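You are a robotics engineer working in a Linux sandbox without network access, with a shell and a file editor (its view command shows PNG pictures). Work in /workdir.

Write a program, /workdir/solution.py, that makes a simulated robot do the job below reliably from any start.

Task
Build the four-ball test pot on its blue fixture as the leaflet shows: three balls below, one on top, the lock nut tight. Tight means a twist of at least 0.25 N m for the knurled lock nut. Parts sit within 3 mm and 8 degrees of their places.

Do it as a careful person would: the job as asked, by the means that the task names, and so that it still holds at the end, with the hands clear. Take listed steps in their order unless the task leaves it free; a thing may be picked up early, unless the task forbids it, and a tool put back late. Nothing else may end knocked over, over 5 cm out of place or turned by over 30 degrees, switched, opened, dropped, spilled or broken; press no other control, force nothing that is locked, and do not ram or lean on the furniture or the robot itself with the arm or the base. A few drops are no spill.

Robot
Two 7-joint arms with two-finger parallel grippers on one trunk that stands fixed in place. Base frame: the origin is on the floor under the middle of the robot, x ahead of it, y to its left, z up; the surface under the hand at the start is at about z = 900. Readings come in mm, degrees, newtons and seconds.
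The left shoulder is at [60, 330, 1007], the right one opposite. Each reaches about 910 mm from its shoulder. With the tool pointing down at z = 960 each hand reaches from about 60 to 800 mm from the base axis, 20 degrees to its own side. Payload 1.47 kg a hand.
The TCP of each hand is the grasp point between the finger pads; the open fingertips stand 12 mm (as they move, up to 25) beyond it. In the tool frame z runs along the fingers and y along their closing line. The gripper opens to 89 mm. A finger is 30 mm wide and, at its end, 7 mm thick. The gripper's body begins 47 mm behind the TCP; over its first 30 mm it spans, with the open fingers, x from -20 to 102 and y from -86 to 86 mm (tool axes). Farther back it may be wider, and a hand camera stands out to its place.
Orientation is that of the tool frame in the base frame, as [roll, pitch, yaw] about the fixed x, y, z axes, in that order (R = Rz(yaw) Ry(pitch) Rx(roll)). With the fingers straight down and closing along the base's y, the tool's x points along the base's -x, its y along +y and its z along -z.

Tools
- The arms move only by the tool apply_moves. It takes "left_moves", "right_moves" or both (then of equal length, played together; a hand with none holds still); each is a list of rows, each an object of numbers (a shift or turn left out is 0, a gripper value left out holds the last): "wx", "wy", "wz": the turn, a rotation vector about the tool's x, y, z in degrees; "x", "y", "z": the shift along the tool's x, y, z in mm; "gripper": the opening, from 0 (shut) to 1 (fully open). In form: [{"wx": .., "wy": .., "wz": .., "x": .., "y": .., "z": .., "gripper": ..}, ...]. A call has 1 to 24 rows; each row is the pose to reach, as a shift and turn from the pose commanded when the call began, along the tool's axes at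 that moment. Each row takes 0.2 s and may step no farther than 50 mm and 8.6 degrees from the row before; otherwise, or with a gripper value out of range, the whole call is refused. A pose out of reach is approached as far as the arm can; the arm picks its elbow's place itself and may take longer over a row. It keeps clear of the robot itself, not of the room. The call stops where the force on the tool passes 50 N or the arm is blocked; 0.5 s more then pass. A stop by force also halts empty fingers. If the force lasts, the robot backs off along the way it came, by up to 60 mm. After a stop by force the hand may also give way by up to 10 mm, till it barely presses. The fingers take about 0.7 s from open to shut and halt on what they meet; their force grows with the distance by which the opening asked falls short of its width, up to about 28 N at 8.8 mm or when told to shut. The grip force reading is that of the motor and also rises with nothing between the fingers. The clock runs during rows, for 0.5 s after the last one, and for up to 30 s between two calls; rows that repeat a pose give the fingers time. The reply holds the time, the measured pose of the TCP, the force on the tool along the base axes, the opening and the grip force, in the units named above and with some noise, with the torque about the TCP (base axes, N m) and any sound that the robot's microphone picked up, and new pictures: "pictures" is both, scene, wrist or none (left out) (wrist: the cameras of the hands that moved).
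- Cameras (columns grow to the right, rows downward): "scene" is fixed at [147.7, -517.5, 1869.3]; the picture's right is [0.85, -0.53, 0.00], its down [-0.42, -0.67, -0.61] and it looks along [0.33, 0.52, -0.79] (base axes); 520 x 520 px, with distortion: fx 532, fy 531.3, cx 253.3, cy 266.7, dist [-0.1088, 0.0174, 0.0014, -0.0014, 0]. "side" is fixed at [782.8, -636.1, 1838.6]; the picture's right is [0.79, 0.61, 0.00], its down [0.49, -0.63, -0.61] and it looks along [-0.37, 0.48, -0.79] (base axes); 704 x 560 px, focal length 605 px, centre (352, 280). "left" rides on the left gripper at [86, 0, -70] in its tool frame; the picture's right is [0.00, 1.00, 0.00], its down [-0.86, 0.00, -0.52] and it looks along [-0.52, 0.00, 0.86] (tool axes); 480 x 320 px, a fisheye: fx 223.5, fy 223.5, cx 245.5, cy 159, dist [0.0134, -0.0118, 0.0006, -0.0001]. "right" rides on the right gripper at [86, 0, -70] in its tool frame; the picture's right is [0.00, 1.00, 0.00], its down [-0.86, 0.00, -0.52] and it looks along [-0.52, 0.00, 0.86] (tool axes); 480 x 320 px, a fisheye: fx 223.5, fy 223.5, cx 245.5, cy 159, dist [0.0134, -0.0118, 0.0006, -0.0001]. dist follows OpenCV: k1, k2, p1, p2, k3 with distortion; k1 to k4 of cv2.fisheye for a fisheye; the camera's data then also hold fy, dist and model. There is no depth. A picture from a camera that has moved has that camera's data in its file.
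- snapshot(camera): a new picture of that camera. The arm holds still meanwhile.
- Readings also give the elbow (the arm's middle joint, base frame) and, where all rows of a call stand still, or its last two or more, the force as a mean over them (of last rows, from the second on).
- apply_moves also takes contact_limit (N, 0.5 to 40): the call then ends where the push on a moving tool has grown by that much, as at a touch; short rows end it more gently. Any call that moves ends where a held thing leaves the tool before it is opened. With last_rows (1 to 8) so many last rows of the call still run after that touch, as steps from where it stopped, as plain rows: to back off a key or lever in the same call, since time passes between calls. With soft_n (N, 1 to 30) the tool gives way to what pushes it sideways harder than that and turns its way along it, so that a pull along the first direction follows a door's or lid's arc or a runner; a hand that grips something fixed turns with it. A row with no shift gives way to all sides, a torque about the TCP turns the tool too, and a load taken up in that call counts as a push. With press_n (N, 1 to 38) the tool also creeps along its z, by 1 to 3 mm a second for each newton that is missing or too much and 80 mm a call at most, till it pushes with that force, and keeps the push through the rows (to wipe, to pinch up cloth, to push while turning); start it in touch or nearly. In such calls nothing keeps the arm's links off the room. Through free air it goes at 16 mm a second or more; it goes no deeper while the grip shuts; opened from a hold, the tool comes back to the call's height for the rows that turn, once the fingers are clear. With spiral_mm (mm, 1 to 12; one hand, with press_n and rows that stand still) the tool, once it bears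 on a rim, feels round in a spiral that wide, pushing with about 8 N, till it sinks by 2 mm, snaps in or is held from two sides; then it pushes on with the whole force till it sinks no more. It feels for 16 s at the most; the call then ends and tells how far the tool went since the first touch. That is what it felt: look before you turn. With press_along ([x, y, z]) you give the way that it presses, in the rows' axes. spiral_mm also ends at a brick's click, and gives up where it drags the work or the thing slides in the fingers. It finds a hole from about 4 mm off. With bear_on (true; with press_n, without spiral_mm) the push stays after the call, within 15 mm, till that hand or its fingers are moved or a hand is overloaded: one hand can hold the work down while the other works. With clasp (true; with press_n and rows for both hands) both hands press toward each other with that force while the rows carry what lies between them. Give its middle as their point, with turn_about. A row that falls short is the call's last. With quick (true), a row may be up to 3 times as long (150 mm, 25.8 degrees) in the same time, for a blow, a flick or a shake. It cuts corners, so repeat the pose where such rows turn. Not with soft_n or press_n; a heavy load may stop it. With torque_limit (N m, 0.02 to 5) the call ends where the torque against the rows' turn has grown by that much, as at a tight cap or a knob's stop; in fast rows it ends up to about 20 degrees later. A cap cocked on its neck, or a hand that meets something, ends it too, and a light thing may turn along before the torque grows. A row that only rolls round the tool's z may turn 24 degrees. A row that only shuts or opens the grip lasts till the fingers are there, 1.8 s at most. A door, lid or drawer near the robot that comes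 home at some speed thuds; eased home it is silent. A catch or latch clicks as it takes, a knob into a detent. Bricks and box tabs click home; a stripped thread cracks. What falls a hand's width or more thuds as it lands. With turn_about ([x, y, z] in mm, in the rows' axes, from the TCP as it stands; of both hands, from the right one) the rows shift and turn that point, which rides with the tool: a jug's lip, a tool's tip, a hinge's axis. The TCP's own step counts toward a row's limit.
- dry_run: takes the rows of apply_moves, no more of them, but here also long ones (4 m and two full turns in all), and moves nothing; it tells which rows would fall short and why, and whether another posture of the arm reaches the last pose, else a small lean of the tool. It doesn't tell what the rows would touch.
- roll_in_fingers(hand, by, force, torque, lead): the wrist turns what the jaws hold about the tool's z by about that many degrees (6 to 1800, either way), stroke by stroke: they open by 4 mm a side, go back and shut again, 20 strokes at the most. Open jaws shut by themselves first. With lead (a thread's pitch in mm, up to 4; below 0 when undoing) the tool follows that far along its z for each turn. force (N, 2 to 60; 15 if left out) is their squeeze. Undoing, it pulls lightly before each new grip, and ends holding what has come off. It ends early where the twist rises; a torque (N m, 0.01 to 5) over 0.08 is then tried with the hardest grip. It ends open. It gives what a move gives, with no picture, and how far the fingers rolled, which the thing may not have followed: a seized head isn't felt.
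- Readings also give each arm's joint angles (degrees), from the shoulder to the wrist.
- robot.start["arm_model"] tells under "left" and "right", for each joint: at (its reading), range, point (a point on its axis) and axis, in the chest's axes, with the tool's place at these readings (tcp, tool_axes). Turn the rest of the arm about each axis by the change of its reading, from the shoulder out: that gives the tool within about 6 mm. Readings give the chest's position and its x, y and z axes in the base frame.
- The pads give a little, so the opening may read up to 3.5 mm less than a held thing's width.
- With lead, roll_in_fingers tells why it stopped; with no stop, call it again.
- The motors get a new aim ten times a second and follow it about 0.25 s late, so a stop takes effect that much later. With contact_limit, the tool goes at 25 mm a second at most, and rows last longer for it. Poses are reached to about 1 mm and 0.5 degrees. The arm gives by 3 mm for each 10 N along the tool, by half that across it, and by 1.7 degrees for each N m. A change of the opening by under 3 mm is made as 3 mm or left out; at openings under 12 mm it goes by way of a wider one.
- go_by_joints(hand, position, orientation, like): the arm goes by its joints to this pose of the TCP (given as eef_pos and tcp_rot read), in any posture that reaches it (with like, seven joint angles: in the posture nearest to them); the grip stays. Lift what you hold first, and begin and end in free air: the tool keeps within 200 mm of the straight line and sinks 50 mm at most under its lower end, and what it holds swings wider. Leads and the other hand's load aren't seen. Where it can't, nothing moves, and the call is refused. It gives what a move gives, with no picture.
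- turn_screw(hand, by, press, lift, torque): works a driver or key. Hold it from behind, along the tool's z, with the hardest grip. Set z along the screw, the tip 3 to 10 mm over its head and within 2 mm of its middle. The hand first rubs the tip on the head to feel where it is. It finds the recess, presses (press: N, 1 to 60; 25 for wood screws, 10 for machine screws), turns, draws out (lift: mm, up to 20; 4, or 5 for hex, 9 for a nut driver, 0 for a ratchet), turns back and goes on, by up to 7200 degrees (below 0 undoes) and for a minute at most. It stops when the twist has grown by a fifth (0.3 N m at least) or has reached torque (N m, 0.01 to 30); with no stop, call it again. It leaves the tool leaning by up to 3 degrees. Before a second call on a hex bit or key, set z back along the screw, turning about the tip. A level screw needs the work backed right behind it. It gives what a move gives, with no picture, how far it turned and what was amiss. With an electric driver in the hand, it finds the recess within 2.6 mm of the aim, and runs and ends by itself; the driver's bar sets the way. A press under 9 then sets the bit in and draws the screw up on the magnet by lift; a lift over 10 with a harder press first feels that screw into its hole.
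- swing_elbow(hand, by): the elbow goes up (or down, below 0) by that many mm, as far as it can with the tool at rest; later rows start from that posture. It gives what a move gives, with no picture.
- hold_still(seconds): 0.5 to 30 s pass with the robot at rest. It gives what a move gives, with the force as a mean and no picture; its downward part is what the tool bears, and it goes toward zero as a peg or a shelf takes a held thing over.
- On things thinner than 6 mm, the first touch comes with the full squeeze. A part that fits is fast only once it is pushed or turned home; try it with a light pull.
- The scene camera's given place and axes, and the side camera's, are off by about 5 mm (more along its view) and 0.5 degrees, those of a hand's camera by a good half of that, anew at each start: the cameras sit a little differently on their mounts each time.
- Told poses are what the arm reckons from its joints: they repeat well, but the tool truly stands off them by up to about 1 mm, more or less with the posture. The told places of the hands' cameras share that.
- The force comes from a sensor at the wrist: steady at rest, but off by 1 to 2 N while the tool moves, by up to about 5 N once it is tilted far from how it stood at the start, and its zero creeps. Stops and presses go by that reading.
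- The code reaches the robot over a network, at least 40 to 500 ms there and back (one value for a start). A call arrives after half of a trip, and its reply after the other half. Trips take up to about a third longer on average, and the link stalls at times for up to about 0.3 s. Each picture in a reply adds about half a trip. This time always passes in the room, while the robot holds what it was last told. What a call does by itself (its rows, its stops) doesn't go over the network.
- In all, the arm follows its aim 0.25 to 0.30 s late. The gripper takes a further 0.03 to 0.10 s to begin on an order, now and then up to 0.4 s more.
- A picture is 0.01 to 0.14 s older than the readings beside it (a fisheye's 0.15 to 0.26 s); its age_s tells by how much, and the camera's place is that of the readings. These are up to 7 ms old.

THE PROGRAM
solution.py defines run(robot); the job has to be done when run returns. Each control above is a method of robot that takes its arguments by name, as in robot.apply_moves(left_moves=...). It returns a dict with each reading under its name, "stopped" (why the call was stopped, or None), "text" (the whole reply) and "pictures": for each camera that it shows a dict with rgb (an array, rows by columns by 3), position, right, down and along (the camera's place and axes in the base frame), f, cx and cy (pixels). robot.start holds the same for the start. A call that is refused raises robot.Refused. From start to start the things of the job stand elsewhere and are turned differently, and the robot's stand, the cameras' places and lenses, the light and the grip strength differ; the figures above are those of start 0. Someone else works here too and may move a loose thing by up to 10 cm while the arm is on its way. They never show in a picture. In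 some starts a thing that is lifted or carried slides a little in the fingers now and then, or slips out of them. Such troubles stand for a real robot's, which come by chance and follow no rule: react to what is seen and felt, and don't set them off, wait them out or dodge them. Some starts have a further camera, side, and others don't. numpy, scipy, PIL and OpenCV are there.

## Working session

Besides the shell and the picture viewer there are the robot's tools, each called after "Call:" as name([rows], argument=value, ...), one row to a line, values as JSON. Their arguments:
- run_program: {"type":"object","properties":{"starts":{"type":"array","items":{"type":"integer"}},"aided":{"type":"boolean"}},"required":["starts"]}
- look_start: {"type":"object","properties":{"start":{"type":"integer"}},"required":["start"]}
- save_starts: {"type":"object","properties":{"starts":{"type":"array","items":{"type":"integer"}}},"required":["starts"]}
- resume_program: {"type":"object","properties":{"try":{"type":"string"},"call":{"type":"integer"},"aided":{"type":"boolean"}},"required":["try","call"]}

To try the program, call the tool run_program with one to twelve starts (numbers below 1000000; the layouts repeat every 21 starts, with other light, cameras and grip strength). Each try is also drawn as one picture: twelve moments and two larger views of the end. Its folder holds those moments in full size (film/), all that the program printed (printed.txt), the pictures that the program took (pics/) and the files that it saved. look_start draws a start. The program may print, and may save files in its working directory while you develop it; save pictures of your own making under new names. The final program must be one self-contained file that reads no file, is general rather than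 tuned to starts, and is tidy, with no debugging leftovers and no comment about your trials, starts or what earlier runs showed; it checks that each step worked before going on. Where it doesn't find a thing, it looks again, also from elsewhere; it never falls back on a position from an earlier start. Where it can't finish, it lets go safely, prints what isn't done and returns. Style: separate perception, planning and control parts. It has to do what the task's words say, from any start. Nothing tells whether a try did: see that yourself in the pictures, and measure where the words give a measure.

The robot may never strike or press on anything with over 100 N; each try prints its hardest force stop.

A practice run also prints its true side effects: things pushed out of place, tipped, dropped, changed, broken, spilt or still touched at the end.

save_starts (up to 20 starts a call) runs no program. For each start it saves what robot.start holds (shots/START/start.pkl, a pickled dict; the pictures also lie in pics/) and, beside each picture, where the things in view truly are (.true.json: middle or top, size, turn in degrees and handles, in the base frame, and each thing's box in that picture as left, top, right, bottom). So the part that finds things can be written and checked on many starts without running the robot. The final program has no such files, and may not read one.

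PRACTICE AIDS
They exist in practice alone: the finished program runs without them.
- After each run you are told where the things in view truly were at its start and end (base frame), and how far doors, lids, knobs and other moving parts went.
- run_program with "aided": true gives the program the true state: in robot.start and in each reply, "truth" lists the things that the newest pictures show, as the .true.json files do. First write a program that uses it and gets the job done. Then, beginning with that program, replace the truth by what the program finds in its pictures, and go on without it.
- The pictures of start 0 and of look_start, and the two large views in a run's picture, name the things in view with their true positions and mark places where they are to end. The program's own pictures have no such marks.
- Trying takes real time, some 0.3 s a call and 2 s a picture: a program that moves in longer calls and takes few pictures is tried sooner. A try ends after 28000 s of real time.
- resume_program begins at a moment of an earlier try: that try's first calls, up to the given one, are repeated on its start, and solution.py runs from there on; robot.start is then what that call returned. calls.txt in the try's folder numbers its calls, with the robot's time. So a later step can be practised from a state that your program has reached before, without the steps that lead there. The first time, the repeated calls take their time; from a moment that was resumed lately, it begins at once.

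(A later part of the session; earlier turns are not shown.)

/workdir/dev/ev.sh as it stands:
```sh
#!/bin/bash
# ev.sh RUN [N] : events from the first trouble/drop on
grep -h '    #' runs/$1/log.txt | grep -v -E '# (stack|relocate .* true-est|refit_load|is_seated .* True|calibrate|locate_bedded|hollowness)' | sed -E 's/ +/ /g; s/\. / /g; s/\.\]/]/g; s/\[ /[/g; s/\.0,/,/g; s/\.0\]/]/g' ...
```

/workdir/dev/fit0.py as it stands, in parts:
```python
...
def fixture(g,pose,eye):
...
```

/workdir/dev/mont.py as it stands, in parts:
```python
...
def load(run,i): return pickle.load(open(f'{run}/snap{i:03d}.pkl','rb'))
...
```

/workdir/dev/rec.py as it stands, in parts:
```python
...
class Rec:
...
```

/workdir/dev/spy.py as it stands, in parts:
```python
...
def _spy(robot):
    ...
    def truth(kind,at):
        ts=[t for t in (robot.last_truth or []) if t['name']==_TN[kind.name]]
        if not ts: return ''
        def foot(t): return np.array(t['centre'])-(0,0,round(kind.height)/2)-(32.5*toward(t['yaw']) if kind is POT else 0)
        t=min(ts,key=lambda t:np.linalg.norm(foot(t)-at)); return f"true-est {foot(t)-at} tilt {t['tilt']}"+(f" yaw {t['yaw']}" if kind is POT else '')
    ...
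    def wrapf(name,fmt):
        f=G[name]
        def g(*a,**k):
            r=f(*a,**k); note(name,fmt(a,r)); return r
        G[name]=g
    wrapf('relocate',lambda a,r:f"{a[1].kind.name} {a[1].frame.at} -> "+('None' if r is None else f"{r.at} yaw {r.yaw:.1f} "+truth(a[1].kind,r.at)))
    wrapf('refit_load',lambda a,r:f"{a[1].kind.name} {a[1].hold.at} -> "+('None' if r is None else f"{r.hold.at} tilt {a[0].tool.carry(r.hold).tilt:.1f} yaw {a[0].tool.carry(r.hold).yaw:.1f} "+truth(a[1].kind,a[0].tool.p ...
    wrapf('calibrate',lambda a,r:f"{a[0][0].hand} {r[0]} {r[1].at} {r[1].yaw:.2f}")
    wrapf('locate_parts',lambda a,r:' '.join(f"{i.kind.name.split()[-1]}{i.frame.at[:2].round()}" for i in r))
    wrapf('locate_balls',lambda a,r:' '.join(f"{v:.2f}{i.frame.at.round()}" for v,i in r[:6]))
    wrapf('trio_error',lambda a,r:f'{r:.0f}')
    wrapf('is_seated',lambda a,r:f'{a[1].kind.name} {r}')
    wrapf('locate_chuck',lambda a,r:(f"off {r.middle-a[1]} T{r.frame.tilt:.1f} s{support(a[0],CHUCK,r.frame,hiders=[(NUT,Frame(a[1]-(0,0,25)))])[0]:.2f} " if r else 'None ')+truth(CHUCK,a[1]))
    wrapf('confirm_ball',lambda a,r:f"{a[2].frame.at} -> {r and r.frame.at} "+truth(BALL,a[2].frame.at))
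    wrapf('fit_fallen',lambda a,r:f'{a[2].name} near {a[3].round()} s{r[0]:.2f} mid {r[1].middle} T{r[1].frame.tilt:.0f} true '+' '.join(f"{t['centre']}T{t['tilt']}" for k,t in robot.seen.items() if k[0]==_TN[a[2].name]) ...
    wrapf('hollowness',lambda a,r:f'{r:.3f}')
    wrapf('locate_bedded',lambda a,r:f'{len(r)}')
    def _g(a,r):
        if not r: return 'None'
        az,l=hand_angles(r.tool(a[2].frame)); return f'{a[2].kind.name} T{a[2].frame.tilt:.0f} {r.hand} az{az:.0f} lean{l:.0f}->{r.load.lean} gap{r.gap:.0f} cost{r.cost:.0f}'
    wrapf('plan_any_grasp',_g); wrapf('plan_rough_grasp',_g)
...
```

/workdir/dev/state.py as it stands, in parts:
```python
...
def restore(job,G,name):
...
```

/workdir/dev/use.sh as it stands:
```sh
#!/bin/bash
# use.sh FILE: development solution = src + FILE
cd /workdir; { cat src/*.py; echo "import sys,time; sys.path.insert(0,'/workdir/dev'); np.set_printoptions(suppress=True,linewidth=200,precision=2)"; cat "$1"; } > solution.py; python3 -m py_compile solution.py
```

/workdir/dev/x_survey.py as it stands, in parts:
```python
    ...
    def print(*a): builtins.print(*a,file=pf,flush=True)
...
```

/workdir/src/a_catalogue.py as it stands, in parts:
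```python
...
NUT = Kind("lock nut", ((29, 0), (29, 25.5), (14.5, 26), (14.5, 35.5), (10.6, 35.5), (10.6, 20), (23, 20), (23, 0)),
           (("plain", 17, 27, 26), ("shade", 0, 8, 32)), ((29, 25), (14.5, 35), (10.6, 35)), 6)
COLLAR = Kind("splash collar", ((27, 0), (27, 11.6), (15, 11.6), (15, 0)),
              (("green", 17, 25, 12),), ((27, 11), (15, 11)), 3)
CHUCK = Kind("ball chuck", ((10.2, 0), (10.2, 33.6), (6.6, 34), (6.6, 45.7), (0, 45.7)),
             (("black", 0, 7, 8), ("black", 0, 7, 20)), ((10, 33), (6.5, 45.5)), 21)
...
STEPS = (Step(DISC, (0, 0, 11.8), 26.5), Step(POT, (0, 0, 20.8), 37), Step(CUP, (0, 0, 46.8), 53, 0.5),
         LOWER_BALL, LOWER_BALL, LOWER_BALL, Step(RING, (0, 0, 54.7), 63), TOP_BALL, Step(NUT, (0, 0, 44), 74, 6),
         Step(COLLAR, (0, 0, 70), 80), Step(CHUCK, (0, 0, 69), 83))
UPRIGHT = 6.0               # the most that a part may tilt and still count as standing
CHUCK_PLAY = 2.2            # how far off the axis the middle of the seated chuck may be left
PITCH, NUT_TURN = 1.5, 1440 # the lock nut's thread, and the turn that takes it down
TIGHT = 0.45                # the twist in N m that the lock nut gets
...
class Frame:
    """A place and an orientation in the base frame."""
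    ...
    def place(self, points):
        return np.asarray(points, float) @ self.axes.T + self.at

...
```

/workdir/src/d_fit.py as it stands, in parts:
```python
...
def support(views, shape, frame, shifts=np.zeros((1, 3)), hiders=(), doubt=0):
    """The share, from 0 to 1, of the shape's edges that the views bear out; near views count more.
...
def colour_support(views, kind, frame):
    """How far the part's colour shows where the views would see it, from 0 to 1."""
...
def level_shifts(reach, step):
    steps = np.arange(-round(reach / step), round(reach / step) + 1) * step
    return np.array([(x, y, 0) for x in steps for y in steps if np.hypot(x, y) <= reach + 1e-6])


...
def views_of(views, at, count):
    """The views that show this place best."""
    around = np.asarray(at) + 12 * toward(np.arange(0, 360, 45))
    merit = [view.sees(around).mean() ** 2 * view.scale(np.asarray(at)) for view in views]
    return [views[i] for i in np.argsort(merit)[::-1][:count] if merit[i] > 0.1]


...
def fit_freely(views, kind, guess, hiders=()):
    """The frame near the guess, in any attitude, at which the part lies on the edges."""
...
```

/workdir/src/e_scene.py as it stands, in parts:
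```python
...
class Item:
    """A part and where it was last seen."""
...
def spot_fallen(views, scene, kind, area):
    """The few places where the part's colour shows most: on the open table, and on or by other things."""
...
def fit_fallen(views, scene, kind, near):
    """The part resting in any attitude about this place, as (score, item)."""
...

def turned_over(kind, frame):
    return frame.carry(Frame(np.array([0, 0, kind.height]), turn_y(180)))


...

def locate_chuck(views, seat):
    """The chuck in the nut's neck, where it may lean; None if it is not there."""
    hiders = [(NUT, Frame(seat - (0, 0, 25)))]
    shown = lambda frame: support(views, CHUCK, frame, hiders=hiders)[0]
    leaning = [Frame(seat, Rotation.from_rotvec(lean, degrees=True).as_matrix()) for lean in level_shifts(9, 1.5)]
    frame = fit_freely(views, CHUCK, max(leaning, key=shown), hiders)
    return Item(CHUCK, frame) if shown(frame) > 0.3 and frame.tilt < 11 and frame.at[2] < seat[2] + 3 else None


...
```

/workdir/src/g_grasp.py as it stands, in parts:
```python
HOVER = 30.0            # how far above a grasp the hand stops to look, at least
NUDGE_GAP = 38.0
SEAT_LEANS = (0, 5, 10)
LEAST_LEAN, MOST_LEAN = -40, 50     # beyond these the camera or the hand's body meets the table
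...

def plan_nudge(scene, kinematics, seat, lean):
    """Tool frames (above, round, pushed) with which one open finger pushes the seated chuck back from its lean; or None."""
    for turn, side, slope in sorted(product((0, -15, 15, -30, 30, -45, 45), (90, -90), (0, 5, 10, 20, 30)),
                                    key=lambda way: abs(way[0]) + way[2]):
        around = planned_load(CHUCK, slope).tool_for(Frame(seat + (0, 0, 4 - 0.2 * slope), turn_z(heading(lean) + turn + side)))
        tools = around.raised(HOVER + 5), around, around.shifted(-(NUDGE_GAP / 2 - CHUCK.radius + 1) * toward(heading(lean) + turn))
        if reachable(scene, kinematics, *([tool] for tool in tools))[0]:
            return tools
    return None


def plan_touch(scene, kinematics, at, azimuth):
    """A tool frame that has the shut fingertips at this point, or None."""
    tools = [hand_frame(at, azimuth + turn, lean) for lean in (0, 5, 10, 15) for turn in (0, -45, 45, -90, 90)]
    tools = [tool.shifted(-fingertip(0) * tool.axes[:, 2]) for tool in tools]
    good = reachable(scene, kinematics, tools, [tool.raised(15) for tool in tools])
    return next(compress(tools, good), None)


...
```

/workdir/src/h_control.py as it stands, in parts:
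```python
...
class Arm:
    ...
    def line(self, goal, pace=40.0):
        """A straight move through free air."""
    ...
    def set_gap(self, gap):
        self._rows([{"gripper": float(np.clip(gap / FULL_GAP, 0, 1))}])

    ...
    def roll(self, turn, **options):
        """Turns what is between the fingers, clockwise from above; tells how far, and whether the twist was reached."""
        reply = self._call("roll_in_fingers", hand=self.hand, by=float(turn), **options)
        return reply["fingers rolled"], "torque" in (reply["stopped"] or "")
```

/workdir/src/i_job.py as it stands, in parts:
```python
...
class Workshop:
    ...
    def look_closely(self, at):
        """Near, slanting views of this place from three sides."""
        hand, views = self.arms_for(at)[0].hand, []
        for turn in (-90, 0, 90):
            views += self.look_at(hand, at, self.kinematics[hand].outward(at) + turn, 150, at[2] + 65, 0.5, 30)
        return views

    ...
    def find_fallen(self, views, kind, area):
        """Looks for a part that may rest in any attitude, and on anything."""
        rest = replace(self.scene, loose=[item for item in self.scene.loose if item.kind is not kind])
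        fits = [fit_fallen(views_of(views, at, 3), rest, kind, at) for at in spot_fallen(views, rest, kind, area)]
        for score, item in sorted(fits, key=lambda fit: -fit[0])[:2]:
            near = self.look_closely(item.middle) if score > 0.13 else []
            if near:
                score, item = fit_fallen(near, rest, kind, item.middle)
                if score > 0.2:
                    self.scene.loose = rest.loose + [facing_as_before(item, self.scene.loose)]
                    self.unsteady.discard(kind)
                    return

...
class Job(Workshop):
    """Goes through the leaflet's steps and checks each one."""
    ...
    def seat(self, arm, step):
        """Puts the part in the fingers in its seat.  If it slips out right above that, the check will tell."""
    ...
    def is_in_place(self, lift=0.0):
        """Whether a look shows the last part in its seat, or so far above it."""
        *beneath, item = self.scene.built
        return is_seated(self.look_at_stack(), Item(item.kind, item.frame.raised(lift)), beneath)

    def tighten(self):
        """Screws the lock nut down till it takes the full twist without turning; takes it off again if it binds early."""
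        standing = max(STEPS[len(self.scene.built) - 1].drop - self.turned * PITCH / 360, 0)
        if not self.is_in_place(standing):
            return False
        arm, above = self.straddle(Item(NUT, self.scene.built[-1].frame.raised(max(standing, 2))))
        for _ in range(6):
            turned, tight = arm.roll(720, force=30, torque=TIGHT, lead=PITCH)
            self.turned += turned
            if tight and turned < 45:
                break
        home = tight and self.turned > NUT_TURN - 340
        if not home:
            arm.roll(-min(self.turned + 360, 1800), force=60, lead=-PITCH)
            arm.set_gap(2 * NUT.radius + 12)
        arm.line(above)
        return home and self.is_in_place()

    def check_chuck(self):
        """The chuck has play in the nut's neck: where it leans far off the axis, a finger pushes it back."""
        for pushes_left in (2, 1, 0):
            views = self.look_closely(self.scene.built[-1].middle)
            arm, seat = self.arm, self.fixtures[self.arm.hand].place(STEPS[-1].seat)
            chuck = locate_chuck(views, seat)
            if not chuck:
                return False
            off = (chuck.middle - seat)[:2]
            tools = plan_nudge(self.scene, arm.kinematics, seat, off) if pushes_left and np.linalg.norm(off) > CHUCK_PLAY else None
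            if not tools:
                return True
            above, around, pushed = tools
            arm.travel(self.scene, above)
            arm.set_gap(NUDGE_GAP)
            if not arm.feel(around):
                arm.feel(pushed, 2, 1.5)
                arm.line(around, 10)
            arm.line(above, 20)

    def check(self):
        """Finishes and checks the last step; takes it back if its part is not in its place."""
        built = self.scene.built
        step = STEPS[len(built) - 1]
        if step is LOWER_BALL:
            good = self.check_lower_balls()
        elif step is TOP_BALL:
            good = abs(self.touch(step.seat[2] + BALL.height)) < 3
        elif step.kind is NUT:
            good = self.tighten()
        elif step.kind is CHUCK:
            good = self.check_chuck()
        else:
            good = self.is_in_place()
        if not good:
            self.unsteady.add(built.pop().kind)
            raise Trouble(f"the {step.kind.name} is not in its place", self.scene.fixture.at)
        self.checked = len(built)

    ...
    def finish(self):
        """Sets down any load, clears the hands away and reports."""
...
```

```bash
cd /workdir && for r in runs/02[0-8]_*; do l=$(grep -h '# stack' $r/log.txt 2>/dev/null | grep 'chuck\[' | tail -1 | sed -E 's/ +/ /g; s/\. / /g; s/\.\]/]/g' | grep -o -E '(chuck|nut)\[[^]]*\](T[0-9]+)?|ball\[[^]]*6[78]\]' | tr '\n' ' '); [ -n "$l" ] && echo "${r#runs/} $l"; done; cat dev/x_chuck.py; python3 - <<'EOF'
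import pickle,glob
f=sorted(glob.glob('/workdir/runs/028_start100/snap*.pkl'))[-1]
for t in pickle.load(open(f,'rb'))['truth']:
    if 'chuck' in t['name'] or 'nut' in t['name'] or 'fixt' in t['name']: print(t)
EOF
```

```text
020_start42 ball[-0 -1 67] chuck[ 1 -3 92]T7 nut[-0 -1 62] 
020_start43 ball[-0 -0 67] chuck[-0 1 92]T3 nut[-0 -0 62] 
020_start44 ball[ 1 -2 67] chuck[-2 -1 92]T6 nut[-0 -2 62] 
020_start45 ball[-1 -1 67] chuck[ 1 0 92]T5 nut[ 0 0 62] 
020_start46 ball[-1 0 67] chuck[ 0 0 92]T2 nut[-1 0 62] 
020_start47 ball[ 0 1 68] chuck[-1 -1 92]T5 nut[ 0 -0 62] 
020_start48 ball[ 1 1 67] chuck[-1 -1 92]T6 nut[-0 -0 62] 
020_start49 ball[ 0 1 67] chuck[ 0 -0 92]T2 nut[ 0 -0 62] 
022_start71 ball[-0 1 67] chuck[ 1 1 92]T1 nut[-0 1 62] 
022_start72 ball[ 0 -0 67] chuck[ 0 1 92]T6 nut[ 0 -0 62] 
022_start73 ball[ 1 -0 68] chuck[ 1 2 92]T4 nut[ 1 1 62] 
022_start74 ball[-0 -1 67] chuck[-0 0 92]T2 nut[-0 -1 62] 
022_start75 ball[ 1 1 67] chuck[ 2 3 92]T6 nut[ 1 1 62] 
022_start76 ball[-1 2 67] chuck[-1 -0 92]T5 nut[ 0 1 62] 
022_start77 ball[ 0 -1 67] chuck[ 1 1 92]T6 nut[ 0 0 62] 
022_start78 ball[ 1 0 67] chuck[ 1 -1 92]T1 nut[ 1 -1 62] 
023_start77 ball[ 3 3 68] chuck[-11 -6 91]T72 nut[ 0 0 62] 
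024_start77 chuck[-1 1 92]T6 nut[ 0 0 62] 
026_start103 ball[-1 -1 68] chuck[ 2 -1 92]T5 nut[-0 -1 62] 
026_start105 ball[ 1 -0 67] chuck[ 1 -2 92]T5 nut[ 1 -1 62] 
026_start107 ball[ 2 -1 67] chuck[ 1 -0 92]T1 nut[ 2 -1 62] 
028_start100 ball[ 0 -0 67] chuck[ 2 2 92]T7 nut[ 0 1 62] 
exec(open('/workdir/dev/spy.py').read())
import state,json,os
def run(robot):
    robot=Rec(robot); note=_spy(robot); G=globals()
    job=robot.job=Job(robot)
    r,i=open('/workdir/dev/resume.txt').read().split(); state.restore(job,G,f'/workdir/runs/{r}/state{i}.pkl')
    sc=job.scene; step=STEPS[-1]
    ways={'y+1.5':(0,1.5),'y-1.5':(0,-1.5),'x+1.5':(1.5,0),'x-1.5':(-1.5,0),'y+2.5':(0,2.5),'y-2.5':(0,-2.5),'none':(0,0)}
    for rep in range(2):
      for name,(x,y) in ways.items():
        item=[i for i in sc.loose if i.kind is CHUCK][0]
        g=plan_direct(sc,job.kinematics,item,step); arm=job.pick(item,g); load=arm.load
        frame=seat_setting(sc,arm.kinematics,load,step,job.fixtures[arm.hand]); goal=load.tool_for(frame)
        arm.travel(sc,goal.raised(step.approach))
        arm.feel(goal.raised(-3)); f0=arm.force; az=hand_angles(goal)[0]
        if arm.tool.at[2]>goal.at[2]+2: arm.press(8); print('press')
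        if x or y: arm.follow([Frame(np.array([*(goal.at+x*toward(az)+y*toward(az+90))[:2],arm.tool.at[2]]),goal.axes)])
        f1=arm.force; down=arm.tool.at-goal.at
        arm.release(); arm.line(goal.raised(30)); arm.look()
        T=lambda k:[t for t in robot.last_truth if t['name']==_TN[k.name]]
        t=T(CHUCK)[0]
        print(name,'az',round(az),down,f0,f1,'tilt',t['tilt'],t['centre'],T(NUT)[0]['centre'],[b['centre'] for b in T(BALL) if b['centre'][2]>962])
        arm.line(goal,10); arm.grip(load); arm.line(goal.raised(step.approach),10)
        job.put_down(arm,step)
{'name': 'black ball chuck', 'centre': [592.0, -79.0, 992.0], 'size': [20.0, 20.0, 46.0], 'yaw': -135.0, 'tilt': 7, 'foot_top_z': [968.0, 1016.0]}
{'name': 'knurled lock nut', 'centre': [590.0, -80.0, 962.0], 'size': [58.0, 58.0, 36.0], 'yaw': 91.0, 'tilt': 0, 'foot_top_z': [944.0, 980.0]}
```

```bash
cd /workdir && python3 - <<'EOF'
def sub(f,a,b):
    s=open(f).read(); assert s.count(a)==1,(f,a,s.count(a)); open(f,'w').write(s.replace(a,b))
E,G,H,J='src/e_scene.py','src/g_grasp.py','src/h_control.py','src/i_job.py'
sub(J,'''            off = (chuck.middle - seat)[:2]
''','''            off = (chuck.frame.place((0, 0, CHUCK.height)) - seat)[:2]
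''')
sub('src/a_catalogue.py','CHUCK_PLAY = 2.2            # how far off the axis the middle of','CHUCK_PLAY = 4.8            # how far off the axis the top of')
sub(J,'''        fits = [fit_fallen(views_of(views, at, 3), rest, kind, at) for at in spot_fallen(views, rest, kind, area)]
        for score, item in sorted(fits, key=lambda fit: -fit[0])[:2]:
            near = self.look_closely(item.middle) if score > 0.13 else []
            if near:
''','''        for guess in guess_fallen(views, rest, kind, area)[:3]:
            near = self.look_closely(guess.middle)
            if near:
''')
sub(J,'score, item = fit_fallen(near, rest, kind, item.middle)','score, item = fit_fallen(near, rest, kind, guess.middle)')
sub(E,'''def turned_over(kind''','''def guess_fallen(views, scene, kind, area):
    """Where and how the part may lie, the likeliest first."""
    fits, guesses = [fit_fallen(views_of(views, at, 3), scene, kind, at) for at in spot_fallen(views, scene, kind, area)], []
    for score, item in sorted(fits, key=lambda fit: -fit[0]):
        if score > 0.13 and all(np.linalg.norm(item.middle - other.middle) > 15 for other in guesses):
            guesses.append(item)
    return guesses


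def turned_over(kind''')
s=open('dev/spy.py').read()
s=s.replace('f"off {r.middle-a[1]} T','f"top {np.linalg.norm((r.frame.place((0,0,CHUCK.height))-a[1])[:2]):.1f} off {r.middle-a[1]} T')
open('dev/spy.py','w').write(s)
EOF
cat > dev/x_nudge.py <<'EOF'
exec(open('/workdir/dev/spy.py').read())
import state,json,os
def run(robot):
    robot=Rec(robot); note=_spy(robot); G=globals()
    job=robot.job=Job(robot)
    r,i=open('/workdir/dev/resume.txt').read().split(); state.restore(job,G,f'/workdir/runs/{r}/state{i}.pkl')
    G['CHUCK_PLAY']=0.5
    for rep in range(3): print(job.check_chuck())
    job.finish()
EOF
dev/use.sh dev/x_nudge.py; echo 028_start100 142 > dev/resume.txt; grep -c . runs/028_start100/calls.txt; sed -n '460,464p' runs/028_start100/calls.txt; grep -E '^14[0-4] ' runs/028_start100/log.txt | cut -c1-40
```

```text
470
460 1111.3 s apply_moves
461 1112.6 s apply_moves
462 1113.9 s apply_moves
463 1115.3 s apply_moves
464 1118.2 s go_by_joints
140 1111.3 apply r 9x{'x': -0.07, 'y': -
141 1112.6 apply r 1x{'gripper': 0.36}  
142 1113.9 apply r 1x{'z': -36.75}  > [5
143 1115.3 apply r 1x{'x': -24.0, 'z': -
144 1118.2 go_by r   > [611.1, -5.6, 105
```

Call:
resume_program(try="028_start100", call=462, aided=true)

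```text
start 100: the program ran to its end; ended at 1317 s after 104 calls; force stops 0; side effects: none; picture: runs/029_start100/film.png
truly, at the start (base frame, mm): bronze thrust disc middle [681.0, -205.0, 904.0], turned 45.0 degrees; steel ball pot middle [466.0, -26.0, 916.0], turned 52.0 degrees; black ball cup middle [426.0, 219.0, 906.0], turned 131.0 degrees; steel test ball middle [440.0, -156.0, 906.0], turned 127.0 degrees; steel test ball middle [427.0, -397.0, 906.0], turned 84.0 degrees; steel test ball middle [581.0, -191.0, 906.0], turned -84.0 degrees; steel test ball middle [457.0, -408.0, 906.0], turned -164.0 degrees; brass clamp ring middle [561.0, -316.0, 905.0], turned -9.0 degrees; black ball chuck middle [382.0, -261.0, 923.0], turned -148.0 degrees; green splash collar middle [649.0, -372.0, 906.0], turned 13.0 degrees; knurled lock nut middle [754.0, -422.0, 918.0], turned 99.0 degrees; ball board middle [490.0, -300.0, 908.0], turned -90.0 degrees
truly, at the end (base frame, mm): bronze thrust disc middle [590.0, -80.0, 916.0], turned 59.0 degrees; steel ball pot middle [591.0, -113.0, 937.0], turned -90.0 degrees; black ball chuck middle [590.0, -78.0, 992.0], turned -135.0 degrees; green splash collar middle [590.0, -80.0, 976.0], turned 43.0 degrees; knurled lock nut middle [590.0, -80.0, 962.0], turned 91.0 degrees; pressure gauge middle [495.0, 480.0, 930.0], turned -90.0 degrees; copper gasket middle [495.0, 538.0, 917.0], turned -90.0 degrees; peg board middle [495.0, 550.0, 911.0], turned -90.0 degrees; ball board middle [490.0, -300.0, 908.0], turned -90.0 degrees; steel vessel head middle [610.0, 540.0, 925.0], turned -96.0 degrees
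True
True
True
Not done: ball chuck.
```

```bash
cd /workdir && grep -h -E 'locate_chuck|TROUBLE|contact' runs/029*/log.txt | sed -E "s/ +/ /g; s/ q\[.*//; s/\{'x.*\} \{/{/; s/ g[0-9.]+ gf[0-9.]+//; s/ M\[[^]]*\]//" | cut -c1-170
```

```text
 # locate_chuck top 5.0 off [ 2.16 0.54 21.88] T7.2 s0.47 true-est [ 2.17 1.74 -0.05] tilt 7
10 1132.9 apply r 12x{'contact_limit': 3.0} > [590.2, -80.8, 1018.9] [-180.0, -0.2, 112.2] F[0.4, 0.1, 0.4]
11 1135.2 apply r 7x{'contact_limit': 2} > [581.0, -84.0, 1019.5] [179.9, -0.2, 112.2] F[0.3, -0.1, 0.4]
 # locate_chuck top 4.1 off [-1.07 -0.2 22.01] T8.4 s0.41 true-est [-0.83 1.74 -0.05] tilt 7
24 1163.3 apply r 12x{'contact_limit': 3.0} > [590.0, -80.9, 1019.4] [-180.0, -0.1, -122.0] F[0.3, 0.0, 0.3]
25 1165.7 apply r 7x{'contact_limit': 2} > [597.5, -85.9, 1019.1] [-180.0, 0.0, -122.0] F[0.4, 0.1, 0.2]
 # locate_chuck top 4.6 off [ 1.23 1.45 22.12] T6.7 s0.48 true-est [ 2.17 1.74 -0.05] tilt 6
 # locate_chuck top 4.6 off [ 1.17 1.14 21.87] T7.4 s0.48 true-est [ 2.17 1.74 -0.05] tilt 6
43 1198.8 apply r 12x{'contact_limit': 3.0} > [589.7, -80.6, 1018.6] [179.9, 0.0, 133.9] F[0.5, 0.2, 0.1]
44 1201.1 apply r 7x{'contact_limit': 2} > [583.0, -87.4, 1018.8] [179.8, 0.0, 133.9] F[0.6, 0.0, 0.4]
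 # locate_chuck top 4.2 off [-1.5 0.85 21.93] T6.6 s0.43 true-est [-1.83 0.74 -0.05] tilt 7
58 1230.4 apply r 12x{'contact_limit': 3.0} > [589.9, -80.6, 1019.6] [179.9, 0.0, -99.3] F[0.4, -0.1, 0.4]
59 1232.8 apply r 7x{'contact_limit': 2} > [599.3, -82.1, 1018.6] [179.9, 0.0, -99.4] F[0.5, -0.3, 0.2]
 # locate_chuck top 4.5 off [ 0.71 1.53 21.75] T7.1 s0.49 true-est [ 1.17 2.74 -0.05] tilt 6
 # locate_chuck top 4.5 off [ 0.67 1.67 22.1 ] T6.9 s0.47 true-est [ 1.17 2.74 -0.05] tilt 6
79 1268.4 apply r 12x{'contact_limit': 3.0} > [589.9, -80.6, 1019.5] [-180.0, 0.1, 151.6] F[0.3, -0.2, 0.2]
80 1270.8 apply r 7x{'y': -9.88, 'z': 0.23} {'contact_limit': 2} > [584.9, -89.0, 1019.1] [-180.0, 0.2, 151.6] F[0.7, 0.1, 0.6]
 # locate_chuck top 4.0 off [-1.31 0.17 22.3 ] T7.1 s0.43 true-est [-0.83 -0.26 -0.05] tilt 6
94 1299.9 apply r 12x{'contact_limit': 3.0} > [590.0, -80.7, 1019.2] [179.9, 0.1, -74.8] F[0.6, -0.4, 0.2]
95 1302.2 apply r 7x{'y': -9.71, 'z': 0.08} {'contact_limit': 2} > [599.2, -78.1, 1019.4] [179.9, 0.1, -74.8] F[0.2, -0.3, 0.3]
 # locate_chuck top 4.5 off [ 0.78 1.85 22.4 ] T6.9 s0.44 true-est [ 0.17 2.74 -0.05] tilt 7
```

```bash
cd /workdir && python3 - <<'EOF'
import re
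def sub(f,a,b):
    s=open(f).read(); assert s.count(a)==1,(f,a,s.count(a)); open(f,'w').write(s.replace(a,b))
def cut(f,a,b,new=''):
    s=open(f).read(); i=s.index(a); j=s.index(b,i); open(f,'w').write(s[:i]+new+s[j:])
E,G,H,J='src/e_scene.py','src/g_grasp.py','src/h_control.py','src/i_job.py'
cut(J,'    def check_chuck(self):','    def check(self):','''    def chuck_is_in_place(self):
        views = self.look_closely(self.scene.built[-1].middle)
        return holds_chuck(views, self.fixtures[self.arm.hand].place(STEPS[-1].seat))

''')
sub(J,'good = self.check_chuck()','good = self.chuck_is_in_place()')
cut(G,'def plan_nudge(','def plan_touch(')
sub(G,'NUDGE_GAP = 38.0\n','')
cut('src/a_catalogue.py','CHUCK_PLAY','PITCH, NUT')
sub(E,'''def locate_chuck(views, seat):
    """The chuck in the nut's neck, where it may lean; None if it is not there."""''','''def holds_chuck(views, seat):
    """Whether the views show the chuck down in the nut's neck, where it has play to lean."""''')
sub(E,'''    return Item(CHUCK, frame) if shown(frame) > 0.3 and frame.tilt < 11 and frame.at[2] < seat[2] + 3 else None''','''    return shown(frame) > 0.3 and frame.tilt < 12 and frame.at[2] < seat[2] + 3''')
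s=open('dev/spy.py').read()
i=s.index("    wrapf('locate_chuck'"); j=s.index('\n',i)
s=s[:i]+'''    def _c(a,r):
        H=[(NUT,Frame(a[1]-(0,0,25)))]; sh=lambda f:support(a[0],CHUCK,f,hiders=H)[0]
        f=fit_freely(a[0],CHUCK,max([Frame(a[1], Rotation.from_rotvec(l, degrees=True).as_matrix()) for l in level_shifts(9, 1.5)],key=sh),H)
        return f'{r} s{sh(f):.2f} T{f.tilt:.1f} dz{f.at[2]-a[1][2]:.1f} col{colour_support(a[0],CHUCK,f):.2f} n{len(a[0])} '+truth(CHUCK,a[1])
    wrapf('holds_chuck',_c)'''+s[j:]
open('dev/spy.py','w').write(s)
EOF
cat > dev/hook.py <<'EOF'
ti=Job.tighten; once=[1]
def ti2(s):
    if once: once.pop(); G['NUT_TURN']=3000
    try: return ti(s)
    finally: G['NUT_TURN']=1440
Job.tighten=ti2
fe=Job.fetch
def fe2(s,step):
    if step.kind in (COLLAR,CHUCK):
        V=s.look_closely(s.scene.fixture.place((0,0,92))); G['holds_chuck'](V,s.fixtures[s.arm.hand].place(STEPS[-1].seat))
    return fe(s,step)
Job.fetch=fe2
EOF
dev/use.sh dev/x_job.py; grep ADV runs/028_start100/log.txt | tail -7
```

```text
    # ADV built 8 checked 8 call 75
    # ADV built 8 checked 8 call 85
    # ADV built 9 checked 8 call 100
    # ADV built 9 checked 9 call 111
    # ADV built 10 checked 9 call 127
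    # ADV built 10 checked 10 call 129
    # ADV built 11 checked 10 call 142
```

```bash
cd /workdir && echo 028_start100 100 > dev/resume.txt
```

```text
(no output)
```

Call:
resume_program(try="028_start100", call=420, aided=true)

```text
start 100: the program ran to its end; ended at 1243 s after 100 calls; force stops 0; side effects: none; picture: runs/030_start100/film.png
truly, at the start (base frame, mm): bronze thrust disc middle [681.0, -205.0, 904.0], turned 45.0 degrees; steel ball pot middle [466.0, -26.0, 916.0], turned 52.0 degrees; black ball cup middle [426.0, 219.0, 906.0], turned 131.0 degrees; steel test ball middle [440.0, -156.0, 906.0], turned 127.0 degrees; steel test ball middle [427.0, -397.0, 906.0], turned 84.0 degrees; steel test ball middle [581.0, -191.0, 906.0], turned -84.0 degrees; steel test ball middle [457.0, -408.0, 906.0], turned -164.0 degrees; brass clamp ring middle [561.0, -316.0, 905.0], turned -9.0 degrees; black ball chuck middle [382.0, -261.0, 923.0], turned -148.0 degrees; green splash collar middle [649.0, -372.0, 906.0], turned 13.0 degrees; knurled lock nut middle [754.0, -422.0, 918.0], turned 99.0 degrees; ball board middle [490.0, -300.0, 908.0], turned -90.0 degrees
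truly, at the end (base frame, mm): bronze thrust disc middle [590.0, -80.0, 916.0], turned 59.0 degrees; steel ball pot middle [591.0, -113.0, 937.0], turned -90.0 degrees; steel test ball middle [597.0, -81.0, 957.0], turned 147.0 degrees; steel test ball middle [586.0, -86.0, 957.0], turned 83.0 degrees; steel test ball middle [590.0, -80.0, 967.0], turned 27.0 degrees; brass clamp ring middle [590.0, -80.0, 960.0], turned 8.0 degrees; black ball chuck middle [591.0, -81.0, 992.0], turned -135.0 degrees; green splash collar middle [590.0, -80.0, 976.0], turned 43.0 degrees; knurled lock nut middle [590.0, -80.0, 962.0], turned 84.0 degrees; pressure gauge middle [495.0, 480.0, 930.0], turned -90.0 degrees; peg board middle [495.0, 550.0, 911.0], turned -90.0 degrees; ball board middle [490.0, -300.0, 908.0], turned -90.0 degrees; steel vessel head middle [610.0, 540.0, 925.0], turned -96.0 degrees
Trouble: the lock nut is not in its place.
The test pot is built and its lock nut is tight.
clock 1242.7
```

```bash
cd /workdir && grep -h -E 'roll_' runs/030*/log.txt | sed -E "s/ +/ /g; s/ q\[.*//; s/ g[0-9.]+ gf[0-9.]+//; s/ M\[[^]]*\]//; s/\] \[.*\] F/] F/; s/'//g" | cut -c1-210; dev/ev.sh 030_start100 40 | grep -v locate_parts | cut -c1-170
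```

```text
46 1074.1 roll_ l {by: 720.0, force: 30, torque: 0.45, lead: 1.5} > [590.0, -80.3, 974.7] F[-0.1, 2.0, 0.9] {fingers rolled: 720.0, strokes: 6}
47 1132.3 roll_ l {by: 720.0, force: 30, torque: 0.45, lead: 1.5} > [590.0, -79.9, 972.3] F[-0.2, 1.7, 0.6] the twist at the wrist rose to the torque asked for {fingers rolled: 700.0, strokes: 7}
48 1144.8 roll_ l {by: 720.0, force: 30, torque: 0.45, lead: 1.5} > [590.1, -80.3, 972.1] F[0.1, 1.6, 0.4] the twist at the wrist rose to the torque asked for {fingers rolled: 1.0, strokes: 2}
@9/8 c0
 # is_seated lock nut False
 # TROUBLE the lock nut is not in its place [589.83 -80.74 900.05]
@8/7 c2
 # fit_fallen lock nut near [593 62 910] s0.38 mid [589.99 65.7 917.75] T0 true [591, 65, 918]T0
 # fit_fallen lock nut near [589 82 910] s0.38 mid [589.98 65.69 917.75] T0 true [591, 65, 918]T0
 # fit_fallen lock nut near [781 50 944] s0.31 mid [781.89 47.13 947.53] T55 true [591, 65, 918]T0
 # fit_fallen lock nut near [769 86 924] s0.24 mid [770.23 98.95 948.28] T54 true [591, 65, 918]T0
 # fit_fallen lock nut near [581 -138 964] s0.16 mid [578.78 -132.55 962.03] T113 true [591, 65, 918]T0
 # fit_fallen lock nut near [590 66 918] s0.32 mid [590.35 64.88 917.75] T0 true [591, 65, 918]T0
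 # AROUND [589.83 -80.74 900.05] snaps 1 9 | disc[590,-80,916]T0 pot[590,-113,937]T0 cup[590,-81,953]T0 ball[597,-80,957]T7 ball[586,-87,957]T34 ball[590,-80,968]T5 ball[
@9/9 c51
 # holds_chuck False s0.17 T10.4 dz-1.2 col0.53 n3 true-est [-207.51 -180.38 -68.98] tilt 0
@10/10 c73
 # holds_chuck False s0.15 T12.4 dz-1.4 col0.47 n3 true-est [-207.83 -180.26 -69.05] tilt 0
@11/10 c92
 # holds_chuck True s0.45 T4.7 dz-0.6 col0.75 n3 true-est [1.17 -0.26 -0.05] tilt 4
```

```bash
cd /workdir && c=$(grep 'ADV built 9 checked 8' runs/030_start100/log.txt | tail -1 | awk '{print $NF}'); echo $c; echo 030_start100 $c > dev/resume.txt; head -5 dev/hook.py > dev/h && mv dev/h dev/hook.py && echo 'Job.tighten=ti2' >> dev/hook.py; cat dev/hook.py
```

```text
40
ti=Job.tighten; once=[1]
def ti2(s):
    if once: once.pop(); G['NUT_TURN']=3000
    try: return ti(s)
    finally: G['NUT_TURN']=1440
Job.tighten=ti2
```

Call:
resume_program(try="030_start100", call=460, aided=true)

```text
start 100: the program ran to its end; ended at 2357 s after 563 calls; force stops 0; side effects: none; picture: runs/031_start100/film.png
truly, at the start (base frame, mm): bronze thrust disc middle [681.0, -205.0, 904.0], turned 45.0 degrees; steel ball pot middle [466.0, -26.0, 916.0], turned 52.0 degrees; black ball cup middle [426.0, 219.0, 906.0], turned 131.0 degrees; steel test ball middle [440.0, -156.0, 906.0], turned 127.0 degrees; steel test ball middle [427.0, -397.0, 906.0], turned 84.0 degrees; steel test ball middle [581.0, -191.0, 906.0], turned -84.0 degrees; steel test ball middle [457.0, -408.0, 906.0], turned -164.0 degrees; brass clamp ring middle [561.0, -316.0, 905.0], turned -9.0 degrees; black ball chuck middle [382.0, -261.0, 923.0], turned -148.0 degrees; green splash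 collar middle [649.0, -372.0, 906.0], turned 13.0 degrees; knurled lock nut middle [754.0, -422.0, 918.0], turned 99.0 degrees; ball board middle [490.0, -300.0, 908.0], turned -90.0 degrees
truly, at the end (base frame, mm): bronze thrust disc middle [590.0, -80.0, 916.0], turned 59.0 degrees; steel ball pot middle [589.0, 30.0, 916.0], turned -76.0 degrees; steel test ball middle [581.0, 61.0, 947.0], turned 58.0 degrees; brass clamp ring middle [581.0, 61.0, 939.0], turned 29.0 degrees; black ball chuck middle [382.0, -261.0, 923.0], turned -148.0 degrees; green splash collar middle [649.0, -372.0, 906.0], turned 13.0 degrees; knurled lock nut middle [581.0, 61.0, 945.0], turned -88.0 degrees; pressure gauge middle [495.0, 480.0, 930.0], turned -90.0 degrees; peg board middle [495.0, 550.0, 911.0], turned -90.0 degrees; ball board middle [490.0, -300.0, 908.0], turned -90.0 degrees; steel vessel head middle [610.0, 540.0, 925.0], turned -96.0 degrees
Trouble: the lock nut is not in its place.
Trouble: the hand was stopped on its way.
Trouble: the test ball is not in its place.
Trouble: the clamp ring is not in its place.
Trouble: a ball is missing from the cup.
Trouble: a ball is missing from the cup.
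Trouble: the test ball was not found.
Trouble: the test ball was not found.
Trouble: the test ball was not found.
Trouble: the test ball was not found.
Not done: test ball, clamp ring, test ball, lock nut, splash collar, ball chuck.
clock 2356.4
```

```bash
cd /workdir && grep -h -E 'roll_' runs/031*/log.txt | sed -E "s/ +/ /g; s/ q\[.*//; s/ gf[0-9.]+//; s/ M\[[^]]*\]//; s/\] \[.*\] g/] g/; s/'//g" | cut -c1-240; dev/ev.sh 031_start100 40 | grep -v locate_parts | cut -c1-170
```

```text
6 1073.8 roll_ l {by: 720.0, force: 30, torque: 0.45, lead: 1.5} > [590.6, -80.6, 974.4] g71.7 F[-0.2, 2.1, 0.5] {fingers rolled: 720.0, strokes: 6}
7 1124.6 roll_ l {by: 720.0, force: 30, torque: 0.45, lead: 1.5} > [590.8, -80.4, 972.0] g71.7 F[-0.4, 1.6, 0.6] {fingers rolled: 720.0, strokes: 6}
8 1137.0 roll_ l {by: 720.0, force: 30, torque: 0.45, lead: 1.5} > [590.7, -80.6, 971.5] g72.0 F[-0.3, 1.8, 0.5] the twist at the wrist rose to the torque asked for {fingers rolled: 1.0, strokes: 2}
9 1210.7 roll_ l {by: -1800.0, force: 60, lead: -1.5} > [589.6, -81.0, 975.9] g72.8 F[-0.1, 1.8, 0.3] {fingers rolled: -891.0, strokes: 7}
@9/8 c0
 # TROUBLE the lock nut is not in its place [589.83 -80.74 900.05]
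@8/7 c12
 # fit_fallen lock nut near [761 86 924] s0.23 mid [767.86 99.87 950.9 ] T53 true [589, -80, 966]T0
 # fit_fallen lock nut near [765 66 924] s0.23 mid [778.93 62.74 947.22] T61 true [589, -80, 966]T0
 # fit_fallen lock nut near [589 -90 984] s0.31 mid [589.67 -80.63 967.8 ] T0 true [589, -80, 966]T0
 # fit_fallen lock nut near [593 -70 984] s0.27 mid [589.3 -80.57 967.8 ] T0 true [589, -80, 966]T0
 # fit_fallen lock nut near [585 -110 984] s0.15 mid [596.96 -111.62 990.74] T109 true [589, -80, 966]T0
 # fit_fallen lock nut near [590 -81 968] s0.36 mid [588.98 -80.68 965.13] T1 true [589, -80, 966]T0
 # AROUND [589.83 -80.74 900.05] snaps 1 9 | disc[590,-80,916]T0 pot[590,-112,937]T0 cup[589,-80,953]T0 ball[586,-87,957]T35 ball[589,-80,968]T6 ball[585,-74,957]T8 ring[
@8/7 c30
 # plan_any_grasp lock nut T1 right az23 lean0->0.0 gap74 cost14
@8/7 c45
 # TROUBLE the hand was stopped on its way [577.8 59.4 1031.8]
@8/7 c47
 # AROUND [577.8 59.4 1031.8] snaps 10 15 | disc[590,-80,916]T0 pot[588,29,916]T0 ball[588,62,936]T7 ball[579,53,936]T33 ball[580,60,947]T8 ball[575,66,936]T10 ring[581,6
@8/7 c58
 # TROUBLE the test ball is not in its place [589.83 -80.74 900.05]
@7/6 c62
 # locate_balls 0.81[601 -23 900] 0.71[598 -12 900] 0.65[595 -2 900] 0.59[588 22 900] 0.25[469 -242 909] 0.24[565 -107 912]
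 # locate_balls 0.67[602 -25 900] 0.63[597 -9 900] 0.62[594 5 900] 0.50[562 -102 912] 0.45[590 20 900] 0.25[612 -177 912]
 # confirm_ball [601.33 -22.74 900 ] -> None true-est [-22.33 75.74 29.5 ] tilt 33
 # locate_balls 0.62[596 0 900] 0.52[602 -27 900] 0.50[590 17 900] 0.45[561 -102 912] 0.39[599 -15 900] 0.34[580 -97 965]
 # confirm_ball [598.33 -12.24 900 ] -> None true-est [-19.33 65.24 29.5 ] tilt 33
 # locate_balls 0.60[602 -27 900] 0.59[596 -6 900] 0.53[593 5 900] 0.43[588 21 900] 0.39[563 -102 912] 0.38[603 -78 965]
 # confirm_ball [595.33 -1.74 900 ] -> None true-est [-16.33 54.74 29.5 ] tilt 33
 # locate_balls 0.51[596 2 900] 0.51[590 27 900] 0.48[554 -103 912] 0.46[600 -12 900] 0.39[556 -135 912] 0.37[593 14 900]
 # confirm_ball [587.83 22.26 900 ] -> None true-est [-8.83 30.74 29.5 ] tilt 33
 # AROUND [589.83 -80.74 900.05] snaps 15 32 | disc[590,-80,916]T0 pot[588,29,916]T0 ball[588,62,936]T7 ball[579,53,936]T33 ball[580,60,947]T8 ring[581,61,939]T2 nut[580,
@7/6 c108
 # is_seated clamp ring False
 # TROUBLE the clamp ring is not in its place [589.83 -80.74 900.05]
@6/5 c110
 # fit_fallen clamp ring near [601 -82 964] s0.07 mid [598.48 -76.55 965.65] T159 true [581, 61, 939]T2
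 # fit_fallen clamp ring near [605 -62 964] s0.07 mid [598.48 -76.55 965.65] T159 true [581, 61, 939]T2
 # fit_fallen clamp ring near [621 -78 964] s0.05 mid [623.52 -84.96 963.35] T180 true [581, 61, 939]T2
```

```bash
cd /workdir && python3 - <<'EOF'
def sub(f,a,b):
    s=open(f).read(); assert s.count(a)==1,(f,a,s.count(a)); open(f,'w').write(s.replace(a,b))
J='src/i_job.py'
sub(J,'''        if not home:
            arm.roll(-min(self.turned + 360, 1800), force=60, lead=-PITCH)
            arm.set_gap(2 * NUT.radius + 12)
        arm.line(above)
        return home and self.is_in_place()
''','''        if not home:
            self.unscrew(arm)
        arm.line(above)
        return home and self.is_in_place()

    def unscrew(self, arm):
        """Turns the lock nut back till it is off its thread."""
        for _ in range(6):
            self.turned += arm.roll(-540, force=60, lead=-PITCH)[0]
            if self.turned < -180 or arm.gap < 2 * NUT.radius + 3:
                break
        arm.set_gap(2 * NUT.radius + 12)
''')
EOF
dev/use.sh dev/x_job.py
```

```text
(no output)
```

Call:
resume_program(try="030_start100", call=460, aided=true)

```text
start 100: the program ran to its end; ended at 1637 s after 119 calls; force stops 0; side effects: none; picture: runs/032_start100/film.png
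truly, at the start (base frame, mm): bronze thrust disc middle [681.0, -205.0, 904.0], turned 45.0 degrees; steel ball pot middle [466.0, -26.0, 916.0], turned 52.0 degrees; black ball cup middle [426.0, 219.0, 906.0], turned 131.0 degrees; steel test ball middle [440.0, -156.0, 906.0], turned 127.0 degrees; steel test ball middle [427.0, -397.0, 906.0], turned 84.0 degrees; steel test ball middle [581.0, -191.0, 906.0], turned -84.0 degrees; steel test ball middle [457.0, -408.0, 906.0], turned -164.0 degrees; brass clamp ring middle [561.0, -316.0, 905.0], turned -9.0 degrees; black ball chuck middle [382.0, -261.0, 923.0], turned -148.0 degrees; green splash collar middle [649.0, -372.0, 906.0], turned 13.0 degrees; knurled lock nut middle [754.0, -422.0, 918.0], turned 99.0 degrees; ball board middle [490.0, -300.0, 908.0], turned -90.0 degrees
truly, at the end (base frame, mm): bronze thrust disc middle [590.0, -81.0, 916.0], turned 59.0 degrees; steel ball pot middle [591.0, -113.0, 937.0], turned -90.0 degrees; black ball cup middle [591.0, -81.0, 953.0], turned 131.0 degrees; steel test ball middle [598.0, -82.0, 957.0], turned 146.0 degrees; steel test ball middle [586.0, -87.0, 957.0], turned 83.0 degrees; steel test ball middle [591.0, -81.0, 967.0], turned 28.0 degrees; steel test ball middle [588.0, -74.0, 957.0], turned -102.0 degrees; brass clamp ring middle [591.0, -81.0, 960.0], turned 7.0 degrees; black ball chuck middle [589.0, -79.0, 992.0], turned -134.0 degrees; green splash collar middle [590.0, -80.0, 976.0], turned 42.0 degrees; knurled lock nut middle [590.0, -80.0, 962.0], turned -138.0 degrees; pressure gauge middle [495.0, 480.0, 930.0], turned -90.0 degrees; peg board middle [495.0, 550.0, 911.0], turned -90.0 degrees; ball board middle [490.0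, -300.0, 908.0], turned -90.0 degrees; steel vessel head middle [610.0, 540.0, 925.0], turned -96.0 degrees
Trouble: the lock nut is not in its place.
The test pot is built and its lock nut is tight.
clock 1636.4
```

```bash
cd /workdir && grep -h -E 'roll_' runs/032*/log.txt | sed -E "s/ +/ /g; s/ q\[.*//; s/ gf[0-9.]+//; s/ M\[[^]]*\]//; s/\] \[.*\] g/] g/; s/'//g; s/the twist at the wrist rose to the//" | cut -c1-240; dev/ev.sh 032_start100 40 | grep -v -E 'locate_parts|fit_fallen' | cut -c1-170
```

```text
6 1073.5 roll_ l {by: 720.0, force: 30, torque: 0.45, lead: 1.5} > [590.2, -80.7, 975.2] g72.0 F[-0.3, 1.9, 0.8] {fingers rolled: 720.0, strokes: 6}
7 1132.4 roll_ l {by: 720.0, force: 30, torque: 0.45, lead: 1.5} > [590.7, -80.6, 973.2] g71.7 F[-0.1, 1.6, 0.6]  torque asked for {fingers rolled: 700.0, strokes: 7}
8 1144.6 roll_ l {by: 720.0, force: 30, torque: 0.45, lead: 1.5} > [591.0, -80.8, 972.9] g71.7 F[0.1, 1.8, 0.4]  torque asked for {fingers rolled: 1.0, strokes: 2}
9 1203.0 roll_ l {by: -540.0, force: 60, lead: -1.5} > [589.0, -80.3, 974.9] g72.8 F[-0.2, 2.2, 0.4] {fingers rolled: -540.0, strokes: 6}
10 1256.8 roll_ l {by: -540.0, force: 60, lead: -1.5} > [589.4, -80.8, 977.6] g71.7 F[-0.2, 1.5, 0.5] {fingers rolled: -540.0, strokes: 5}
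11 1295.1 roll_ l {by: -540.0, force: 60, lead: -1.5} > [589.5, -80.8, 983.2] g56.8 F[-0.4, 2.0, -2.0] it has come off its thread and is still held {fingers rolled: -530.0, strokes: 4}
72 1490.0 roll_ l {by: 720.0, force: 30, torque: 0.45, lead: 1.5} > [589.6, -80.7, 975.0] g71.7 F[-0.6, 2.2, 0.1] {fingers rolled: 720.0, strokes: 6}
73 1541.4 roll_ l {by: 720.0, force: 30, torque: 0.45, lead: 1.5} > [590.2, -81.2, 973.3] g71.7 F[-0.2, 2.0, 0.0] {fingers rolled: 720.0, strokes: 6}
74 1554.4 roll_ l {by: 720.0, force: 30, torque: 0.45, lead: 1.5} > [590.6, -81.4, 972.7] g72.0 F[-0.5, 2.1, -0.2]  torque asked for {fingers rolled: 20.0, strokes: 2}
@9/8 c0
 # TROUBLE the lock nut is not in its place [589.83 -80.74 900.05]
@8/7 c14
 # AROUND [589.83 -80.74 900.05] snaps 1 9 | disc[590,-80,916]T0 pot[590,-112,937]T0 cup[589,-80,953]T0 ball[589,-80,968]T5 ball[585,-74,957]T9 ring[590,-80,960]T1 nut[58
@8/7 c32
 # plan_any_grasp lock nut T0 right az30 lean0->0.0 gap74 cost14
@11/10 c111
 # holds_chuck True s0.43 T4.7 dz-0.5 col0.71 n3 true-est [-0.83 1.74 -0.05] tilt 6
```

```bash
cd /workdir && rm dev/hook.py && dev/use.sh dev/x_job.py
```

```text
(no output)
```

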